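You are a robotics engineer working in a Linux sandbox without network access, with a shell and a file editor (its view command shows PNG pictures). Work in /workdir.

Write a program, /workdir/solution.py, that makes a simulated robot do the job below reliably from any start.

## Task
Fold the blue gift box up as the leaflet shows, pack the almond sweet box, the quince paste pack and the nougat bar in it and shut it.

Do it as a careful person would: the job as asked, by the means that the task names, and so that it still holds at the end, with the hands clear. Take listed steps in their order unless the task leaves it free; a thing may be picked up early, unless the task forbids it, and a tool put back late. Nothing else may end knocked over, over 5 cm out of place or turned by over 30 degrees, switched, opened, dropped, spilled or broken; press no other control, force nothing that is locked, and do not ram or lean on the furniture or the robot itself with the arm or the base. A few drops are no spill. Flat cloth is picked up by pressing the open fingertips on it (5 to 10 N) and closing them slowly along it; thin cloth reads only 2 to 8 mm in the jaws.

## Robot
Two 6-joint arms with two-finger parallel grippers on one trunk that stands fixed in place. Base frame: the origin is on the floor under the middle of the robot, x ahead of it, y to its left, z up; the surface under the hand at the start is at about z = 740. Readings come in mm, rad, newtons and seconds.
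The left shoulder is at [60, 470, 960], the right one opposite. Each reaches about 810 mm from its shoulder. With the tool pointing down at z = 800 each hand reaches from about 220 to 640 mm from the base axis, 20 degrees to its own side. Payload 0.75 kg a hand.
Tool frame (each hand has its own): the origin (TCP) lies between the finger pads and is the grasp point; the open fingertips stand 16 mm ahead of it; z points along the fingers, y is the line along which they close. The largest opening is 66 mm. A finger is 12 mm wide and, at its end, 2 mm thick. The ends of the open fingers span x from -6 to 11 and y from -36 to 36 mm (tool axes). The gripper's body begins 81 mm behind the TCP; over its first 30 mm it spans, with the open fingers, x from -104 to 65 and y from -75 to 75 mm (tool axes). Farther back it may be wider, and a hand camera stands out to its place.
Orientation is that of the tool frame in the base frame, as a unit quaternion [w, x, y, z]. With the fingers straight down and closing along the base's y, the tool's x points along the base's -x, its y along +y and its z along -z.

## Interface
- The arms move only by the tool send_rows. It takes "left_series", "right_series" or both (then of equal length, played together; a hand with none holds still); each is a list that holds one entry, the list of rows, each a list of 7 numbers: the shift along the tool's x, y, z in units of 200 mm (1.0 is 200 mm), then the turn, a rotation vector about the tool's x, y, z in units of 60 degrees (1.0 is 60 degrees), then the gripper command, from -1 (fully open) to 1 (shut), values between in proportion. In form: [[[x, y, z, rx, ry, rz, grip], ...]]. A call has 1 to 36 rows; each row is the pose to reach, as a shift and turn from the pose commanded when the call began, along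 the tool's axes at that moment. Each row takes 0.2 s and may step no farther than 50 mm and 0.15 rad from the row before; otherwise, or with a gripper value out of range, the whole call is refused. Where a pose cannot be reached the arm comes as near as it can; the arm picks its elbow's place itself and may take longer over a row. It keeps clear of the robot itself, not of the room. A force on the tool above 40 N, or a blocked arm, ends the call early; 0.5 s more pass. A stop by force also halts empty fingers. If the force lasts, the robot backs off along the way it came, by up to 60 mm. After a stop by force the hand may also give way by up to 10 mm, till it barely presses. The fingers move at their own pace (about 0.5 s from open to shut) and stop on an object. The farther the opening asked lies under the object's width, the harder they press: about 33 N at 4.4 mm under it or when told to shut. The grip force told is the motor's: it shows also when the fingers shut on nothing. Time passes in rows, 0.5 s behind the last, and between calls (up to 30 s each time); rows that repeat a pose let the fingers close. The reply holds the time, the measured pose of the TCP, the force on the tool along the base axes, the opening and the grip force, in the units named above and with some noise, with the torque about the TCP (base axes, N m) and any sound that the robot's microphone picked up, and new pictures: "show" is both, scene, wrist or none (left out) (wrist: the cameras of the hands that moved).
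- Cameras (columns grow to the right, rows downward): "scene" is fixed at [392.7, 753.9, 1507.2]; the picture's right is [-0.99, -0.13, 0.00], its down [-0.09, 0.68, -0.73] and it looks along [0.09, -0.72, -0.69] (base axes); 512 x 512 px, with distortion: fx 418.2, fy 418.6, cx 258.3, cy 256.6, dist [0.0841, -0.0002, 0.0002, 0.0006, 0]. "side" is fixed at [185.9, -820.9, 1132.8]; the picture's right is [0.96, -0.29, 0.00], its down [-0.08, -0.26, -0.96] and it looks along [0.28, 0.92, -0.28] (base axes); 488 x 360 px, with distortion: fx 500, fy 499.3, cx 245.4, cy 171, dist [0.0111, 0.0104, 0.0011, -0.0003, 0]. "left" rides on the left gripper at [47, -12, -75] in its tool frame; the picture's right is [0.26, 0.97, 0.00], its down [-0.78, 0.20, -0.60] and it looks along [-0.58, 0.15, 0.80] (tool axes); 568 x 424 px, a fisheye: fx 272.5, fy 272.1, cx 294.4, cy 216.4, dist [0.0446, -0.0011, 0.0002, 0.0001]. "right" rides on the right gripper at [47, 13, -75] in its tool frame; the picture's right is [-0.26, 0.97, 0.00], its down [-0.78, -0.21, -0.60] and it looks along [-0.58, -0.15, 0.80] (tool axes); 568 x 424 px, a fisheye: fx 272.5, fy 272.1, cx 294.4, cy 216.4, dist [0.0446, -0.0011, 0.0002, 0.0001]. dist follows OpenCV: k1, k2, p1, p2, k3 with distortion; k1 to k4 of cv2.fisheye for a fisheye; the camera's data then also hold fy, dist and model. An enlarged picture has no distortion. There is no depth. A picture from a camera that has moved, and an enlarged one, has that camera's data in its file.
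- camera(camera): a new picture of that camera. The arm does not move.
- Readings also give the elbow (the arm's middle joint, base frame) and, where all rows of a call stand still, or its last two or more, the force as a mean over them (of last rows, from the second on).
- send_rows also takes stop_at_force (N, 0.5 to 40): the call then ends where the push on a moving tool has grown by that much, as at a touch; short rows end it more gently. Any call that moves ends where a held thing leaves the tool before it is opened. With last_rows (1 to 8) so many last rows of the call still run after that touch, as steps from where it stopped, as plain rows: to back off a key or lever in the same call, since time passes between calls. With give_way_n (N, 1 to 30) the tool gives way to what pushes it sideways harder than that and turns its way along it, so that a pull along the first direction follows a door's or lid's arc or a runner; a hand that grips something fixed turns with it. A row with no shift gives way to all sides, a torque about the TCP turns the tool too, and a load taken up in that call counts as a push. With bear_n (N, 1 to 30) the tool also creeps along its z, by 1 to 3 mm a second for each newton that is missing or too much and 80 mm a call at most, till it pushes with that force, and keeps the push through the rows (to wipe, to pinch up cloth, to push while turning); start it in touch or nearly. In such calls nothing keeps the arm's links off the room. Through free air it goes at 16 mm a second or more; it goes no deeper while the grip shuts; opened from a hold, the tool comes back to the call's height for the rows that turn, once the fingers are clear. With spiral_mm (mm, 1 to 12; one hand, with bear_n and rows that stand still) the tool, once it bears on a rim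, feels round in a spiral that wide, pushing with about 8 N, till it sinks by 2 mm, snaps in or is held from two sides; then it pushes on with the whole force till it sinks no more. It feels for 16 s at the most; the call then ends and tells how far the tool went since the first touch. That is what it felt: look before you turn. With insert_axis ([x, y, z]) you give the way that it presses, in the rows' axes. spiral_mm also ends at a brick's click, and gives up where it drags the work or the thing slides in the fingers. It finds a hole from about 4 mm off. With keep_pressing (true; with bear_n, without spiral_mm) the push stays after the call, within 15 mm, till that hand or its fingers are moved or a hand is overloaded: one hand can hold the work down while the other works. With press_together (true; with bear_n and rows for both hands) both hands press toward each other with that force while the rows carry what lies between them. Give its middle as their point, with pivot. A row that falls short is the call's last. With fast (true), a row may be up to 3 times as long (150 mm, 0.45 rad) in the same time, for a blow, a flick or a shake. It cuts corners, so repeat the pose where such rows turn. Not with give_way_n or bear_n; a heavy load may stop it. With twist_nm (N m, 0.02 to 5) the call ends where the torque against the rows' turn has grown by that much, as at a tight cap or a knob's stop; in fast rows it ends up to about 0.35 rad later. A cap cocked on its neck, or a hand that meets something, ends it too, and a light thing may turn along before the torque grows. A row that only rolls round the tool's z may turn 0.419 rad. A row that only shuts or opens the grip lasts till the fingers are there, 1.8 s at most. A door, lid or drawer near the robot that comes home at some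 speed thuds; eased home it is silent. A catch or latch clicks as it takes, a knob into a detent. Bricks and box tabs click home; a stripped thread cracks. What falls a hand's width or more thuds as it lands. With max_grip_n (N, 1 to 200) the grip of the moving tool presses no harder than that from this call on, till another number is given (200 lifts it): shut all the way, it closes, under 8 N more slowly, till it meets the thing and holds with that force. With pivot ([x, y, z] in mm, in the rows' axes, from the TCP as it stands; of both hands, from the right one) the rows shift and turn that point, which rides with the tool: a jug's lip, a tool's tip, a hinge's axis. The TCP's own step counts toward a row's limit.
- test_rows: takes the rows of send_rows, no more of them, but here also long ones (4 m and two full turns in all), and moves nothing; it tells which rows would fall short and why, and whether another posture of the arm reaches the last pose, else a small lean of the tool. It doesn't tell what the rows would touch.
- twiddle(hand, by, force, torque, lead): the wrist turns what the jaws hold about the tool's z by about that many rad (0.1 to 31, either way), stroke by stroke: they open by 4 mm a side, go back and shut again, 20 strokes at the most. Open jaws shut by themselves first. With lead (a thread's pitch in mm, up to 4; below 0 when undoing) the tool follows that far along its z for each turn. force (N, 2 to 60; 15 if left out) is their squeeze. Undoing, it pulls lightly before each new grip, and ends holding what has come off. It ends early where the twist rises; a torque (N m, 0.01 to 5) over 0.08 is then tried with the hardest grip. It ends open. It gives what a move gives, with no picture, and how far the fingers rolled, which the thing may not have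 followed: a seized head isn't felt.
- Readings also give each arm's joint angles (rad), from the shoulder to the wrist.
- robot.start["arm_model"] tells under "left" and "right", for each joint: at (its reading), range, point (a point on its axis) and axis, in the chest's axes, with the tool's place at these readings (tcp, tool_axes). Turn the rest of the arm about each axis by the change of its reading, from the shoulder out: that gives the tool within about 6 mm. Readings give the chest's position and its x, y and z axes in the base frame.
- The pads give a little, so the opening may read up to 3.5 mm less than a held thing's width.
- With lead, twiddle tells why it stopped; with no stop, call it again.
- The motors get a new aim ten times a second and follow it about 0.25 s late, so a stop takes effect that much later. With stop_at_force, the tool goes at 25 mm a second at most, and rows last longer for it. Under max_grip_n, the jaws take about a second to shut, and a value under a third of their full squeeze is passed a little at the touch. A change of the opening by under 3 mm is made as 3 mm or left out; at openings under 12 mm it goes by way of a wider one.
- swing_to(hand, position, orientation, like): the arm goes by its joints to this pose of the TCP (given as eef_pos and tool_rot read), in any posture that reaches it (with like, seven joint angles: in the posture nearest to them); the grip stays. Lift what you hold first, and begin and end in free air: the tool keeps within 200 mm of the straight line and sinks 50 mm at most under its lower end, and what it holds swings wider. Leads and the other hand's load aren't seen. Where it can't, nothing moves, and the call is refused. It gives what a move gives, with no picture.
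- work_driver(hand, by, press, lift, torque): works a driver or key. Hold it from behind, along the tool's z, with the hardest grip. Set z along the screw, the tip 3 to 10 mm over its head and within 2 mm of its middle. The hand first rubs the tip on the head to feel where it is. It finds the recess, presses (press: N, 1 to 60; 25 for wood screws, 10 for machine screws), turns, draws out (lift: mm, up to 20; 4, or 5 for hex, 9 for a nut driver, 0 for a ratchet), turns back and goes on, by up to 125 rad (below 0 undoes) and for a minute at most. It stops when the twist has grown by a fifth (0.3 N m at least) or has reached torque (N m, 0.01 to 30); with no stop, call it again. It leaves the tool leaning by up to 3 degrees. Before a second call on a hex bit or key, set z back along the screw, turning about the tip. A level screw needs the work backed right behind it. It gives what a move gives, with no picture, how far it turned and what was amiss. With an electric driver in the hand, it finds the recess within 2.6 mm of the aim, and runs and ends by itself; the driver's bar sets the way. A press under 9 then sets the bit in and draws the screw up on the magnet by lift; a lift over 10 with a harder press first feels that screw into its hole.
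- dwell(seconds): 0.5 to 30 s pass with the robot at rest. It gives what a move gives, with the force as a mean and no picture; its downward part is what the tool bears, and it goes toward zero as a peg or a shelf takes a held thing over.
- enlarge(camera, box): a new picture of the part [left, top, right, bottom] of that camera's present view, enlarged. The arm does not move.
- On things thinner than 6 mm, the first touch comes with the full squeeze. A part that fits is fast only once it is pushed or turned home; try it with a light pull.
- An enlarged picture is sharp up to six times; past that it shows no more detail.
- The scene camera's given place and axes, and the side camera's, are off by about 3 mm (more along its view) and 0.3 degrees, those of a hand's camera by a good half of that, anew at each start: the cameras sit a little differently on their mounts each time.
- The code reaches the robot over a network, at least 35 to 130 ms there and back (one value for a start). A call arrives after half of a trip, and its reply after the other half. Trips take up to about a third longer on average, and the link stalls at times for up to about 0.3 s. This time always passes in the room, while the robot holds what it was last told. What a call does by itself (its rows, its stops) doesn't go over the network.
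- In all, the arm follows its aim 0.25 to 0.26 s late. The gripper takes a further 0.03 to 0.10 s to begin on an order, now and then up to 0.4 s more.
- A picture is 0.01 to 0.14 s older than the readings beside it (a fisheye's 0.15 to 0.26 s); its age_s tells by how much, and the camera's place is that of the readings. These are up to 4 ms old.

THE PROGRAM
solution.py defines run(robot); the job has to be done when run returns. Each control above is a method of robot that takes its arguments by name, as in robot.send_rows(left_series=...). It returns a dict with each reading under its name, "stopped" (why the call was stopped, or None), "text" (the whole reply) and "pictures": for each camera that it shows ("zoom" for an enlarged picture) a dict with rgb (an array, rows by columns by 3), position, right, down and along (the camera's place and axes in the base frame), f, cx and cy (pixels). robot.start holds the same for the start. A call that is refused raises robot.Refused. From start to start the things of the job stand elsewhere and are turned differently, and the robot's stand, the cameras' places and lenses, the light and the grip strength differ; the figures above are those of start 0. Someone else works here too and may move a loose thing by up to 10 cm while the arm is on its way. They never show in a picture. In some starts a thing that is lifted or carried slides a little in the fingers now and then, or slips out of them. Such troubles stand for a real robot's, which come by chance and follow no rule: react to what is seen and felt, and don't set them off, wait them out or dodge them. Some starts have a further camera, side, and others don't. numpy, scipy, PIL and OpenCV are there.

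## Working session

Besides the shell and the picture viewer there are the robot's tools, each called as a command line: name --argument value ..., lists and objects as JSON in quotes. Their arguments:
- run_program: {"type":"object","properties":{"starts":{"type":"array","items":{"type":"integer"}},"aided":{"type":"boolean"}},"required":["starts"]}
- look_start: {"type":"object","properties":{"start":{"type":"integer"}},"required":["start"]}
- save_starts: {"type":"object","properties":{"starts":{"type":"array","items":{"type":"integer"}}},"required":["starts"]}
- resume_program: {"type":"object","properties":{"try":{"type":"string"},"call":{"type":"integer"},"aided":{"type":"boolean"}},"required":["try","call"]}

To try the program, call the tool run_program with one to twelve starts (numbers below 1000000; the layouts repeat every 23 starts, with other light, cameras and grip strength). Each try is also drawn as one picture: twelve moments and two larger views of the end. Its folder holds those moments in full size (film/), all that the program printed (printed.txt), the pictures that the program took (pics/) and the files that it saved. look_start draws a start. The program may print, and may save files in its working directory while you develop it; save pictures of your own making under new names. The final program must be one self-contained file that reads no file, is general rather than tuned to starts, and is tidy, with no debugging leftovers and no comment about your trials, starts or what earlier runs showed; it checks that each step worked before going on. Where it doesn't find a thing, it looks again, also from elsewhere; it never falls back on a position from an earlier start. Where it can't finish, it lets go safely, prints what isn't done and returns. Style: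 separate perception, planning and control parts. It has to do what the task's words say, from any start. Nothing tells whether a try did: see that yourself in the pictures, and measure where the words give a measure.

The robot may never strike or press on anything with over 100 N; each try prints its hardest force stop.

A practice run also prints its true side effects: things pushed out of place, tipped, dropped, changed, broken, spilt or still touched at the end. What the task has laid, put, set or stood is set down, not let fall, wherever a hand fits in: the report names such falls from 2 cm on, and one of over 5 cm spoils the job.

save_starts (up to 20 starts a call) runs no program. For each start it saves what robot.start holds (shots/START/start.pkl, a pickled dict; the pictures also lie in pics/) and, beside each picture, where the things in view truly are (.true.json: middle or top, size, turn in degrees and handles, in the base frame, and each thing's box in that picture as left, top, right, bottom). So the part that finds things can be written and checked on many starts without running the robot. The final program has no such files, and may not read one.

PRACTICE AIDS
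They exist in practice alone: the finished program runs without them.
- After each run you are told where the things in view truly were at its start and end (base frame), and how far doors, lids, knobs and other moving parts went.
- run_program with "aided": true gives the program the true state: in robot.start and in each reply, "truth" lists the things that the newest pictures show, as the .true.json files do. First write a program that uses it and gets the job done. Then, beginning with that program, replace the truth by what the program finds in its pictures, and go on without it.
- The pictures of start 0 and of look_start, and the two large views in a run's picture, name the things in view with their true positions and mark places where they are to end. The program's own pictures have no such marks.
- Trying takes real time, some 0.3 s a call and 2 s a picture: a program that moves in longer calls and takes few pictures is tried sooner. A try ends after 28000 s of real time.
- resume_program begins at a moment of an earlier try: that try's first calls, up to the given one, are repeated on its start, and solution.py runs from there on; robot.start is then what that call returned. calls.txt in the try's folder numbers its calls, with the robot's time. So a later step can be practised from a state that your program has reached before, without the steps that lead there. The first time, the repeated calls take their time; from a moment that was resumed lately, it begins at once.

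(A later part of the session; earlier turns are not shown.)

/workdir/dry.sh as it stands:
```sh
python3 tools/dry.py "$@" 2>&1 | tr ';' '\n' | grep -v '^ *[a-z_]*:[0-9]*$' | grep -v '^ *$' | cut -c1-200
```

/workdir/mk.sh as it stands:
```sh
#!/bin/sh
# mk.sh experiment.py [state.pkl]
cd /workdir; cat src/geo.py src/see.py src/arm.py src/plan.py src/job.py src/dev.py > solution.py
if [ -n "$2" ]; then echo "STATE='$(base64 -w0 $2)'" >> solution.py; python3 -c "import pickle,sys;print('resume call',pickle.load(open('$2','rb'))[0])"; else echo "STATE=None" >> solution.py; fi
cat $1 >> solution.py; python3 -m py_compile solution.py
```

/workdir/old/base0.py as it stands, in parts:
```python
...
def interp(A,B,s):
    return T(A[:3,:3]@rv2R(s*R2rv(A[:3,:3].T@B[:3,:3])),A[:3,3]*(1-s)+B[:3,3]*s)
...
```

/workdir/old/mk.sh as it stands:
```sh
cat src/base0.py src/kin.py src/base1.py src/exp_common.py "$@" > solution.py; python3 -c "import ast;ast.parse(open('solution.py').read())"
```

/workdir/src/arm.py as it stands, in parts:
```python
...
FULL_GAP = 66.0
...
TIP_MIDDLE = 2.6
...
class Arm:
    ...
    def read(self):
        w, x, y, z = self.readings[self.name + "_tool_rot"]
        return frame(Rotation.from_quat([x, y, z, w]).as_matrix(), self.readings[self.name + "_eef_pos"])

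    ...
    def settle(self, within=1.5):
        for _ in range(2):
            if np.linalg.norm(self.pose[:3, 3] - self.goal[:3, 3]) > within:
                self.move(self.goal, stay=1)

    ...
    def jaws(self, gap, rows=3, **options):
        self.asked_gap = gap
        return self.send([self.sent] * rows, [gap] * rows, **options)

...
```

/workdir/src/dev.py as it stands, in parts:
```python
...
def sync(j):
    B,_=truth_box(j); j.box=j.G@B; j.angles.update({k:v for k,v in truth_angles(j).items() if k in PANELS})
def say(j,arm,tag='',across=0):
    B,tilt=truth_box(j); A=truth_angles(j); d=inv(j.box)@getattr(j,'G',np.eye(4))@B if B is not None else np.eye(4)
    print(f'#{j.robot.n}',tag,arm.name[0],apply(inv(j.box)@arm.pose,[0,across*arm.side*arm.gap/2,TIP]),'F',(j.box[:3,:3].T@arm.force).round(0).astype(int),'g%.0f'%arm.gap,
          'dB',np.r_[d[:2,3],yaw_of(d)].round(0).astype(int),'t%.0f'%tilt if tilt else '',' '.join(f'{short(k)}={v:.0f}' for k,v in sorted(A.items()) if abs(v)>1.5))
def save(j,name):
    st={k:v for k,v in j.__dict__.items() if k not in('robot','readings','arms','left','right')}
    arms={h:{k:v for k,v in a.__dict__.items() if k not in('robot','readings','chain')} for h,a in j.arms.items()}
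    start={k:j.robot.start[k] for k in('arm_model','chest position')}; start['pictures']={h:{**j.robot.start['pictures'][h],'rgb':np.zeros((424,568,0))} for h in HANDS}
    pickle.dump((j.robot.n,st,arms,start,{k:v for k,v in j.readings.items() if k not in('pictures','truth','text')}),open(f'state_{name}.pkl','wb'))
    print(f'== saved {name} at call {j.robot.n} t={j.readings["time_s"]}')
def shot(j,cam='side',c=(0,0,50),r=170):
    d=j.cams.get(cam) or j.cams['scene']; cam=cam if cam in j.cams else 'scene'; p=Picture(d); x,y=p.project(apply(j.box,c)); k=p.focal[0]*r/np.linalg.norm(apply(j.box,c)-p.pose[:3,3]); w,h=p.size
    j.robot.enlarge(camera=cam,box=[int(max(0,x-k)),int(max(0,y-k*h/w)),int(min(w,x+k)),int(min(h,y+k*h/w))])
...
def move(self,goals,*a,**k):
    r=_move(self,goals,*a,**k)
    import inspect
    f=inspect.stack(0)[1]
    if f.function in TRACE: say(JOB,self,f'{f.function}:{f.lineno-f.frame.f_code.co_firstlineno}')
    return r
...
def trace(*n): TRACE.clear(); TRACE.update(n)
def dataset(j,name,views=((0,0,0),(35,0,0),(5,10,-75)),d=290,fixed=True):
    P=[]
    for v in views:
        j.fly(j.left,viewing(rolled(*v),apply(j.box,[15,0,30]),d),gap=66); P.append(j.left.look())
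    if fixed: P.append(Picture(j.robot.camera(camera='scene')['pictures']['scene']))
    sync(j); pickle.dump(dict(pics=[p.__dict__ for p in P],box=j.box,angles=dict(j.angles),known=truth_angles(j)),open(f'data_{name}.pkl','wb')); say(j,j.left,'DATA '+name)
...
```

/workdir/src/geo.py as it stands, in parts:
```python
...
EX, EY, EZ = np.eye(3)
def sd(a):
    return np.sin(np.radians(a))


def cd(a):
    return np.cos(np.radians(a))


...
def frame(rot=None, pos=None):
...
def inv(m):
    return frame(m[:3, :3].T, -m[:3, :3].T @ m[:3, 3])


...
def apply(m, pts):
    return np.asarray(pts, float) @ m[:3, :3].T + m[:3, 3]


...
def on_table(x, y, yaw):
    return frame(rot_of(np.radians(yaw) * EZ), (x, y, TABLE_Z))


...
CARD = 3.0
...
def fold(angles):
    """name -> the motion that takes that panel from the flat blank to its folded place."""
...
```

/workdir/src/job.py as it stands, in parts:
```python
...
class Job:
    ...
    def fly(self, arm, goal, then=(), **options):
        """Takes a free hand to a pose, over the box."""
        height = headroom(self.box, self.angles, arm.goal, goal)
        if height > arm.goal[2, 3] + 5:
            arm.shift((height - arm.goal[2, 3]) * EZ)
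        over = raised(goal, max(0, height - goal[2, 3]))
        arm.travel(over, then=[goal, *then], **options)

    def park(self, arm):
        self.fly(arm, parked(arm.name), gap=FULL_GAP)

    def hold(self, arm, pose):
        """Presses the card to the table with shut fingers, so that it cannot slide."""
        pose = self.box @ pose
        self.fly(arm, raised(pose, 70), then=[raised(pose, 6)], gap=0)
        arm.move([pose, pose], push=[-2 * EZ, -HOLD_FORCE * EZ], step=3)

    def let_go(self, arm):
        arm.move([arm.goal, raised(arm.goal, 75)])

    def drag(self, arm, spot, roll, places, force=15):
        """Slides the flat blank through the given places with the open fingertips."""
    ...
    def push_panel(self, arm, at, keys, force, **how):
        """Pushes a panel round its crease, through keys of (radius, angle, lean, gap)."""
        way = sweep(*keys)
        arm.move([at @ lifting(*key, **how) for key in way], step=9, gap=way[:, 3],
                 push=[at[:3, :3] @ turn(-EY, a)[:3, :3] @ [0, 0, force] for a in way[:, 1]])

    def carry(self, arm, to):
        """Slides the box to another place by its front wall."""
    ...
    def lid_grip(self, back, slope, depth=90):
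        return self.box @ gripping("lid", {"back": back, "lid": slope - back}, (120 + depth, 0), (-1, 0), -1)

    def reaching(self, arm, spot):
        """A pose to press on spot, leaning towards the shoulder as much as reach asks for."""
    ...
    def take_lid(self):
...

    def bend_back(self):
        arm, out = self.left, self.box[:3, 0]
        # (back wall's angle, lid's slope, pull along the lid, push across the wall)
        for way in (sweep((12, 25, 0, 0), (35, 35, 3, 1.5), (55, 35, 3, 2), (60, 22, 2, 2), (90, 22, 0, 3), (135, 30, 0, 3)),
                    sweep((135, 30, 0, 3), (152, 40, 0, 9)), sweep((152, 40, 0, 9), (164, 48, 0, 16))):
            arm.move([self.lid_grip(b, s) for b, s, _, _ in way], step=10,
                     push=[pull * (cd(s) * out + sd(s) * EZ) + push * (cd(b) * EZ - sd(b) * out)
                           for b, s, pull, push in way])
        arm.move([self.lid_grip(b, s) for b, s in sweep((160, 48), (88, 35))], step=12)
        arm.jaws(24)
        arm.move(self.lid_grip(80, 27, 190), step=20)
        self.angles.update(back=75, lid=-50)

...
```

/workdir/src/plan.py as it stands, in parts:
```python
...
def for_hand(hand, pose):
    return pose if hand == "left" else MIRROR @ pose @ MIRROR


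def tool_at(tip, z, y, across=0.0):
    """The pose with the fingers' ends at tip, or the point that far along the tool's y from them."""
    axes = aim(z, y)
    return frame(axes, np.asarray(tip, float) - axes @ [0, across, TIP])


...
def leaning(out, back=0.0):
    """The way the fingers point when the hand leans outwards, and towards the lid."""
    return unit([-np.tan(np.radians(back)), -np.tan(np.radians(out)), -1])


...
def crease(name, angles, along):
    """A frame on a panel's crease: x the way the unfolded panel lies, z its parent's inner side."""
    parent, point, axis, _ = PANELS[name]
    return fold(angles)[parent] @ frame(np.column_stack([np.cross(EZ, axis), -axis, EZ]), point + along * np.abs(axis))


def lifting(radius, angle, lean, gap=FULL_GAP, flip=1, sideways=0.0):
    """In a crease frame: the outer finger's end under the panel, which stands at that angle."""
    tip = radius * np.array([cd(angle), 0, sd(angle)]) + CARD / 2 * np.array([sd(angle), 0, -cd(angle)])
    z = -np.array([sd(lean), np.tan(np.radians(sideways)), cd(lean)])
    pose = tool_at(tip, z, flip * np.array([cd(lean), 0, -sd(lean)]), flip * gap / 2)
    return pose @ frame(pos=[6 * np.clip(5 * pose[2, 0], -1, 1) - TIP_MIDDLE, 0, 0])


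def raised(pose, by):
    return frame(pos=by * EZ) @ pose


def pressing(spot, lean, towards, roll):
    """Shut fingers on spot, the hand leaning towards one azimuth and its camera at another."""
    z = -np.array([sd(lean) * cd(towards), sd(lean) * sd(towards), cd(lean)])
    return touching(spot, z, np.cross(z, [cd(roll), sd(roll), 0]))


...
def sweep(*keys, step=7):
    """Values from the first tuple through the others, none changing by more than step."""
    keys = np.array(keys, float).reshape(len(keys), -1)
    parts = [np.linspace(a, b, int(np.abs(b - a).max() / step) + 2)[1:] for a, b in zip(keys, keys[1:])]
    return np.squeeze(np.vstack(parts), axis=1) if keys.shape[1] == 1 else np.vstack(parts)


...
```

View /workdir/view/a.png

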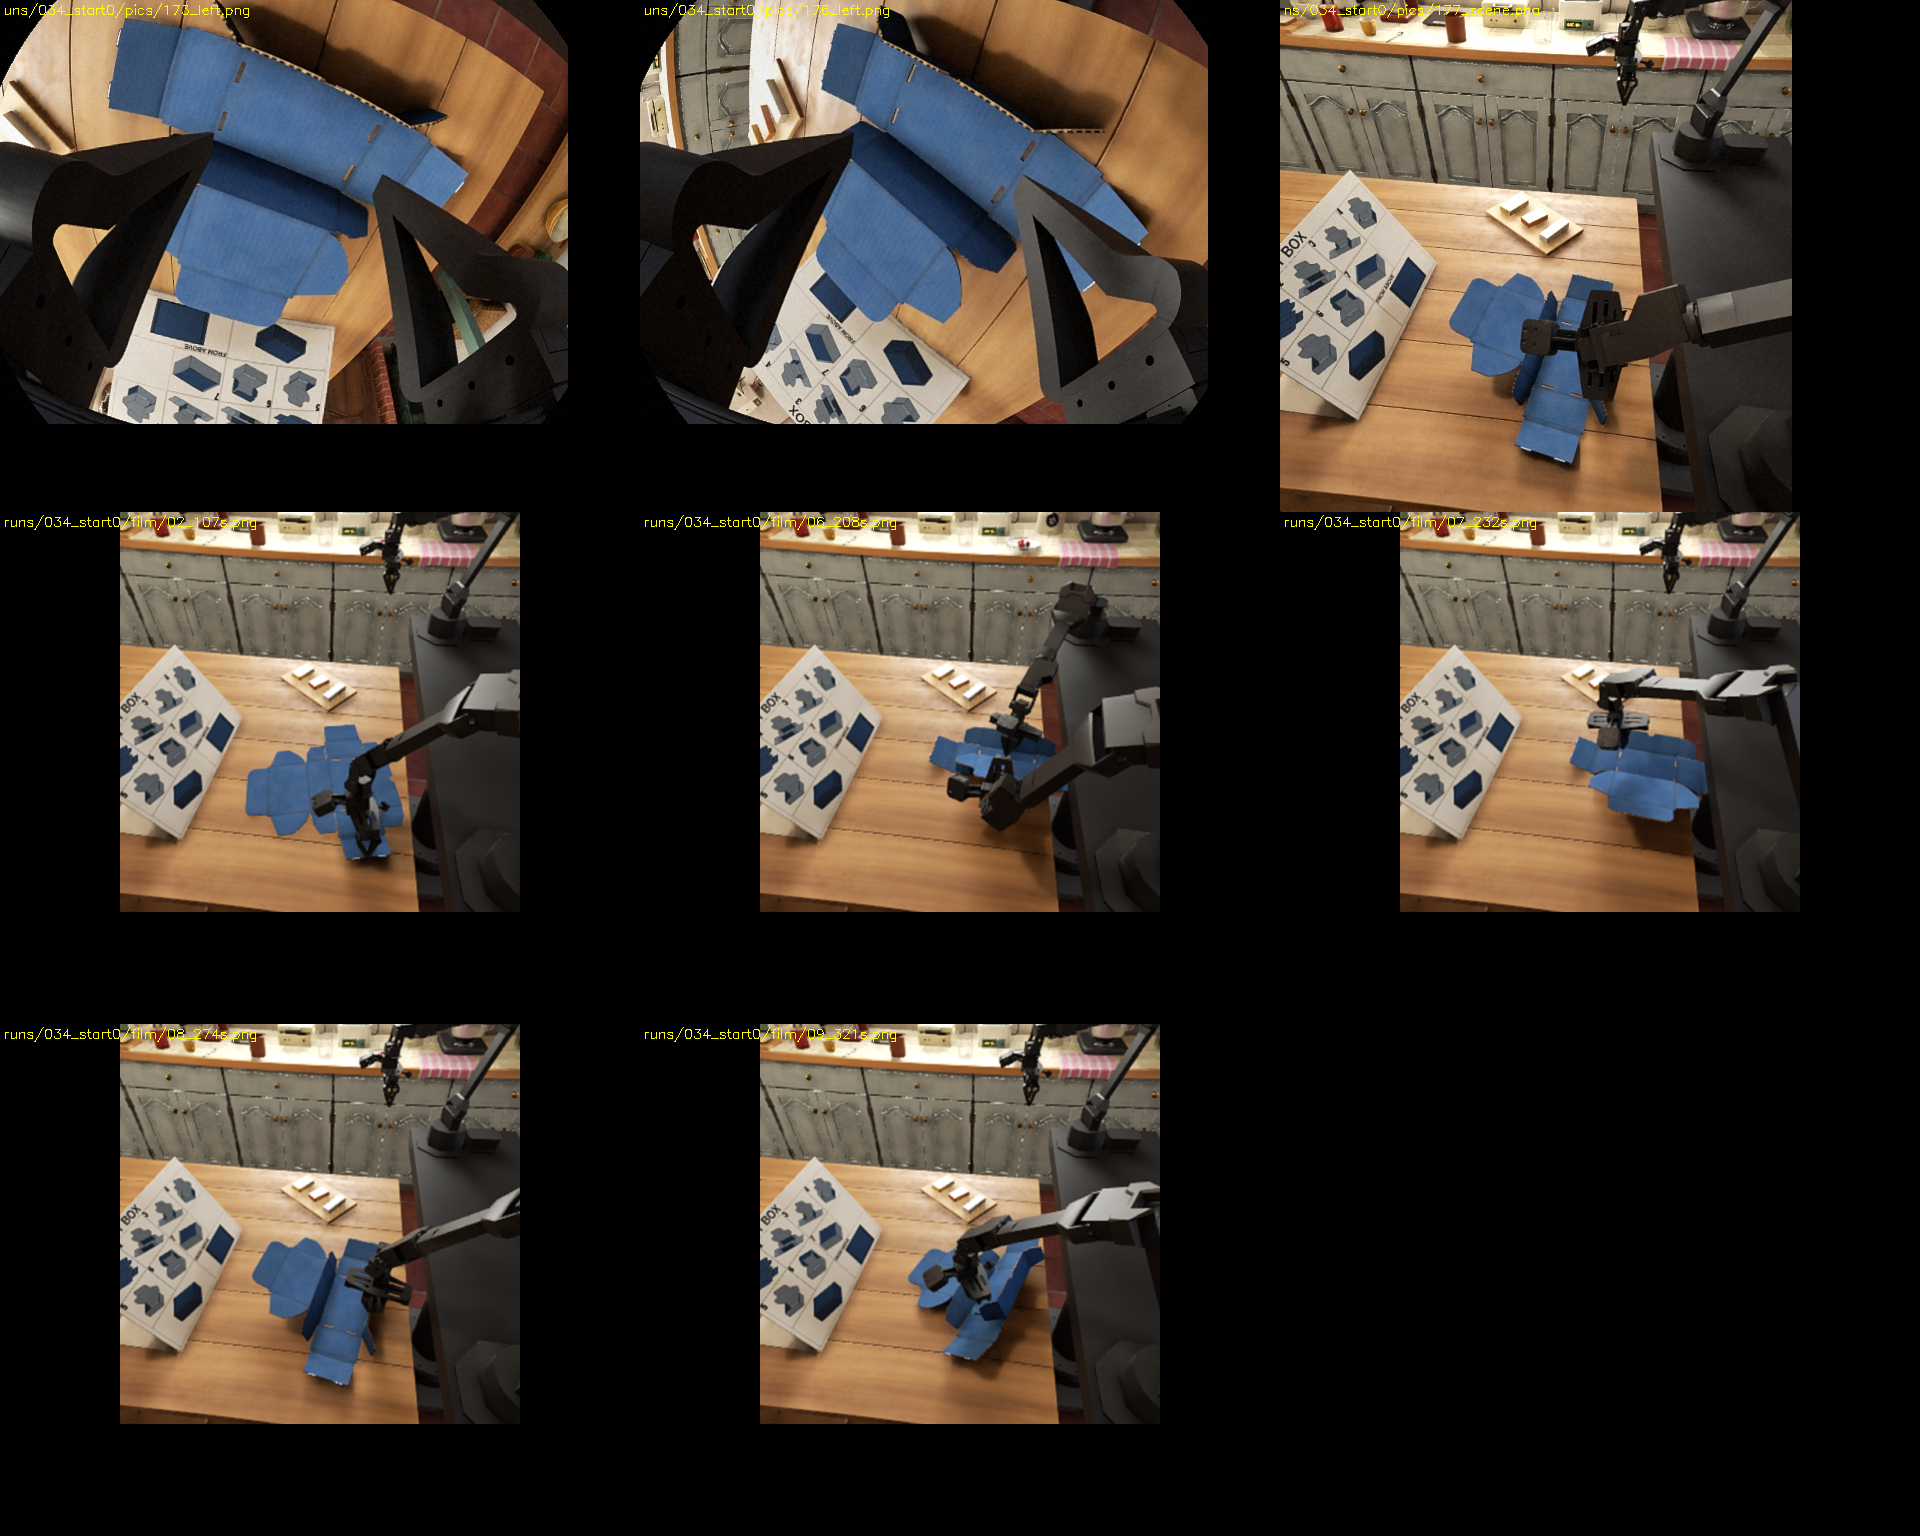

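```bash
cd /workdir
cat >> src/plan.py <<'E'


def astride(x, z, lean, gap):
    """In a side wall's crease frame: open jaws with the outer finger's end at (x, z)."""
    pose = tool_at([x, 0, z], [-sd(lean), 0, -cd(lean)], [-cd(lean), 0, sd(lean)], -gap / 2)
    return pose @ frame(pos=[-TIP_MIDDLE, 0, 0])


def behind_ear(wall, wall_angle, radius, angle):
    """Shut fingers low on the outer face of a left ear that stands at that angle."""
    name, end = f"left {wall} ear", 1 if wall == "back" else -1
    tip = apply(fold({wall: wall_angle, name: angle})[name], [end * 77.5, 85 + radius, -2])
    forward = np.interp(angle, [0, 90], [0, 25]) if wall == "back" else 0
    z = leaning(45, -forward)
    return tool_at(tip, z, np.cross(z, EY)) @ frame(pos=[-TIP_MIDDLE, 0, 0])
E
python3 - <<'E'
s=open('src/job.py').read()
a=s.index("    def bend_back")
s=s[:a]+'''    def swing_lid(self, *keys):
        """Leads the gripped lid through keys of (back wall's angle, lid's slope, pull along the lid,
        push across the wall, push downwards)."""
        way, out = sweep(*keys), self.box[:3, 0]
        self.left.move([self.lid_grip(b, s) for b, s in way[:, :2]], step=10,
                       push=[pull * (cd(s) * out + sd(s) * EZ) + push * (cd(b) * EZ - sd(b) * out) - down * EZ
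                             for b, s, pull, push, down in way])

    def raise_back(self):
        arm = self.left
        self.hold(self.right, self.reaching(self.right, [20, 0, CARD]))
        self.take_lid()
        self.swing_lid((12, 25, 0, 0, 0), (35, 35, 3, 1.5, 0), (55, 35, 3, 2, 0), (60, 22, 2, 2, 0), (88, 42, 0, 2.5, 1))
        self.angles.update(back=88, lid=-46)
        self.let_go(self.right)
        self.park(self.right)
        self.swing_lid((88, 42, 0, 2.5, 1), (110, 65, 0, 2, 3), (135, 90, 0, 1, 4))
        self.swing_lid((135, 90, 0, 1, 4), (149, 98, 0, 0, 13))
        self.swing_lid((149, 98, 0, 0, 4), (95, 90, 0, 0, 2))
        self.swing_lid((95, 90, 0, 0, 2), (95, 130, 0, 0, 3))
        self.swing_lid((95, 130, 0, 0, 3), (82, 82, 0, 0, 0))
        arm.jaws(30)
        arm.move(self.lid_grip(82, 82, 185), step=20)
        self.angles.update(back=80, lid=0)

    def raise_front(self):
        arm, at = self.right, self.box @ crease("front", {}, 30)
        self.hold(self.left, pressing([38, 0, CARD], 25, 0, 90))
        self.fly(arm, raised(at @ lifting(70, 4, 38, flip=-1), 10), then=[at @ lifting(70, 4, 38, flip=-1)], gap=FULL_GAP)
        arm.settle()
        self.push_panel(arm, at, [(70, 4, 38, 66), (51, 5, 38, 66)], 0, flip=-1)
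        self.push_panel(arm, at, [(51, 5, 38, 66), (48, 45, 42, 66), (48, 100, 42, 40), (48, 136, 45, 26)], 2, flip=-1)
        self.push_panel(arm, at, [(48, 136, 45, 26), (48, 152, 45, 26)], 9, flip=-1)
        self.push_panel(arm, at, [(48, 148, 45, 26), (50, 75, 42, 40), (90, 70, 42, 40)], 0, flip=-1)
        self.angles.update(front=77)
        self.let_go(self.left)

    def fold_ear(self, side, wall, to=146):
        arm = self.left

        def pose(radius, angle):
            return self.box @ for_hand(side, behind_ear(wall, self.angles[wall], radius, angle))

        back_off = frame(pos=[0, 0, -70])
        self.fly(arm, pose(42, -50) @ back_off, then=[pose(42, -50)], gap=0)
        arm.move([pose(*key) for key in sweep((42, -50), (38, 0), (38, 90), step=10)], step=9)
        arm.move([pose(*key) for key in sweep((38, 90), (38, to), step=10)], step=9, stay=1)
        arm.move([pose(*key) for key in sweep((38, to), (38, 80), step=15)] + [pose(38, 80) @ back_off], step=15)
        self.angles[f"{side} {wall} ear"] = 88

    def lift_flap(self, side):
        arm, at = self.left, crease("left outer", {}, -5)

        def pose(outer, rim, inner, depth, lean, gap):
            folded = fold({"left outer": outer, "left rim": rim, "left inner": inner})["left inner"]
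            x, _, z = apply(inv(at) @ folded, [0, 220 - depth, 0])
            return self.box @ for_hand(side, at @ astride(x, z, lean, gap))

        start = [self.box @ for_hand(side, at @ astride(x, z, 45, 66)) for x, z in ((142, 15), (138, 4), (113, 4))]
        self.fly(arm, start[0], then=start[1:2], gap=FULL_GAP)
        arm.settle()
        arm.move(start[2], step=6)
        for way in sweep((0, 0, 15, 20, 45, 66), (30, 8, 28, 20, 45, 66)), sweep((30, 8, 28, 20, 45, 66), (60, 15, 35, 22, 40, 66), (90, 22, 42, 24, 30, 50)):
            arm.move([pose(*key) for key in way], gap=way[:, 5], step=12)
        way = sweep((90, 22, 42, 24, 30, 50), (35, 5, 25, 22, 45, 66), (25, 0, 10, -15, 45, 66), step=12)
        arm.move([pose(*key) for key in way], gap=way[:, 5], step=20)
        self.angles.update({f"{side} outer": 38, f"{side} rim": 5, f"{side} inner": 25})

    def roll_flap(self, side):
        arm, at = self.left, crease("left outer", {}, -5)

        def through(*keys, **options):
            way = sweep(*keys, step=6)
            arm.move([self.box @ for_hand(side, at @ astride(*key)) for key in way], gap=way[:, 3], step=10, **options)

        through((150, 60, 50, 66), (135, 18, 65, 66))
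        through((135, 18, 65, 66), (98, 18, 65, 66), (58, 37, 65, 66), (16, 43, 65, 66))
        through((16, 43, 65, 66), (4, 50, 40, 58), (2.5, 55, 15, 52))
        through((2.5, 55, 15, 52), (2.5, 52, 0, 48))
        through((2.5, 52, 0, 48), (2.5, 35, 0, 40))
        through((2.5, 35, 0, 40), (2.5, 22, 0, 25))
        through((2.5, 22, 0, 25), (2.5, 18, 0, 10))
        arm.move(arm.goal, gap=0, stay=4)
'''
open('src/job.py','w').write(s)
s=open('src/dev.py').read()
s=s.replace("""def dataset(j,name,views=((0,0,0),(35,0,0),(5,10,-75)),d=290,fixed=True):""","""def dataset(j,name,views=((0,0,0),(35,0,0),(5,10,-75)),d=360,fixed=True):""")
open('src/dev.py','w').write(s)
E
cat > x/e14.py <<'E'
def experiment(j):
    L,R=j.left,j.right
    trace('swing_lid','fold_ear','lift_flap','through','roll_flap')
    j.drag(L,(176,95),-90,[on_table(380,160,90)]); sync(j)
    j.raise_front(); sync(j); say(j,R,'front')
    j.raise_back(); say(j,L,'back'); sync(j); save(j,'walls')
    j.carry(L,on_table(372,255,170)); say(j,L,'carried'); sync(j); shot(j); save(j,'carried')
    j.hold(R,for_hand('right',pressing([0,-75,CARD],44,-90,-90)))
    j.fold_ear('right','back'); j.fold_ear('right','front'); sync(j); shot(j); save(j,'ears')
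    j.lift_flap('right'); save(j,'lifted')
    j.roll_flap('right'); shot(j); save(j,'pinched')
    L.jaws(30); say(j,L,'open'); j.let_go(L); shot(j)
E
sh mk.sh x/e14.py runs/033_start0/state_pried.pkl;  BOARD=-20 sh dry.sh
```

```text
resume call 96
   DRY ['fly:6', 'raise_front:3'] right f-/board 7
   DRY ['settle:3', 'raise_front:4'] right f-/board 5
   DRY ['settle:3', 'raise_front:4'] right f-/board 2
   DRY ['push_panel:3', 'raise_front:8'] right f+/other rail 22
front
    DRY ['fly:6', 'hold:3'] right f+/other f- 6 | right f-/other f- 7 | right hous/other rail 3 | right f+/other f+ 9 | right f-/other f+ 10
   DRY ['hold:4', 'raise_back:2'] right rail/box 2 | right cam/box 1 | right hous/other f- 9 | right hous/other rail 3 | right hous/other cam 21
   DRY ['fly:6', 'take_lid:8'] left f-/other hous 14 | left rail/other hous 7
    DRY ['let_go:1', 'raise_back:6'] right rail/box 2 | right cam/box 1 | right wrist/box 1
   DRY ['swing_lid:4', 'raise_back:8'] left rail/box 7
 back
 == saved walls at call 130 t=81.60000000000049
   DRY ['carry:5', 'experiment:6'] left hous/box 2 | left rail/box 3 | left wrist/box 1
carried
 == saved carried at call 137 t=92.2000000000006
Traceback (most recent call last):
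  File "solution.py", line 996, in run
    try: experiment(j)
         ~~~~~~~~~~^^^
  File "solution.py", line 1006, in experiment
    j.hold(R,for_hand('right',pressing([0,-75,CARD],44,-90,-90)))
    ~~~~~~^^^^^^^^^^^^^^^^^^^^^^^^^^^^^^^^^^^^^^^^^^^^^^^^^^^^^^^
  File "solution.py", line 731, in hold
    self.fly(arm, raised(pose, 70), then=[raised(pose, 6)], gap=0)
    ~~~~~~~~^^^^^^^^^^^^^^^^^^^^^^^^^^^^^^^^^^^^^^^^^^^^^^^^^^^^^^
  File "solution.py", line 723, in fly
    arm.travel(over, then=[goal, *then], **options)
    ~~~~~~~~~~^^^^^^^^^^^^^^^^^^^^^^^^^^^^^^^^^^^^^
  File "solution.py", line 560, in travel
    raise Trouble(f"the {self.name} arm does not reach where it has to go")
sol.Trouble: the right arm does not reach where it has to go
time 92.2000000000006
```

```bash
cd /workdir && ls && wc -l src/*.py tools/*.py && cat mk.sh dry.sh
```

```text
__pycache__
dry.sh
mk.sh
old
pics
runs
shots
solution.py
src
start0
tools
view
x
  226 src/arm.py
   76 src/dev.py
  176 src/geo.py
  220 src/job.py
  110 src/plan.py
  189 src/see.py
   79 tools/calib0.py
   43 tools/calib1.py
   18 tools/cam.py
   62 tools/dry.py
   17 tools/lay2.py
   12 tools/layouts.py
   53 tools/lib.py
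   15 tools/mont.py
   18 tools/replay_cal.py
   42 tools/srch.py
 1356 total
#!/bin/sh
# mk.sh experiment.py [state.pkl]
cd /workdir; cat src/geo.py src/see.py src/arm.py src/plan.py src/job.py src/dev.py > solution.py
if [ -n "$2" ]; then echo "STATE='$(base64 -w0 $2)'" >> solution.py; python3 -c "import pickle,sys;print('resume call',pickle.load(open('$2','rb'))[0])"; else echo "STATE=None" >> solution.py; fi
cat $1 >> solution.py; python3 -m py_compile solution.py
python3 tools/dry.py "$@" 2>&1 | tr ';' '\n' | grep -v '^ *[a-z_]*:[0-9]*$' | grep -v '^ *$' | cut -c1-200
```

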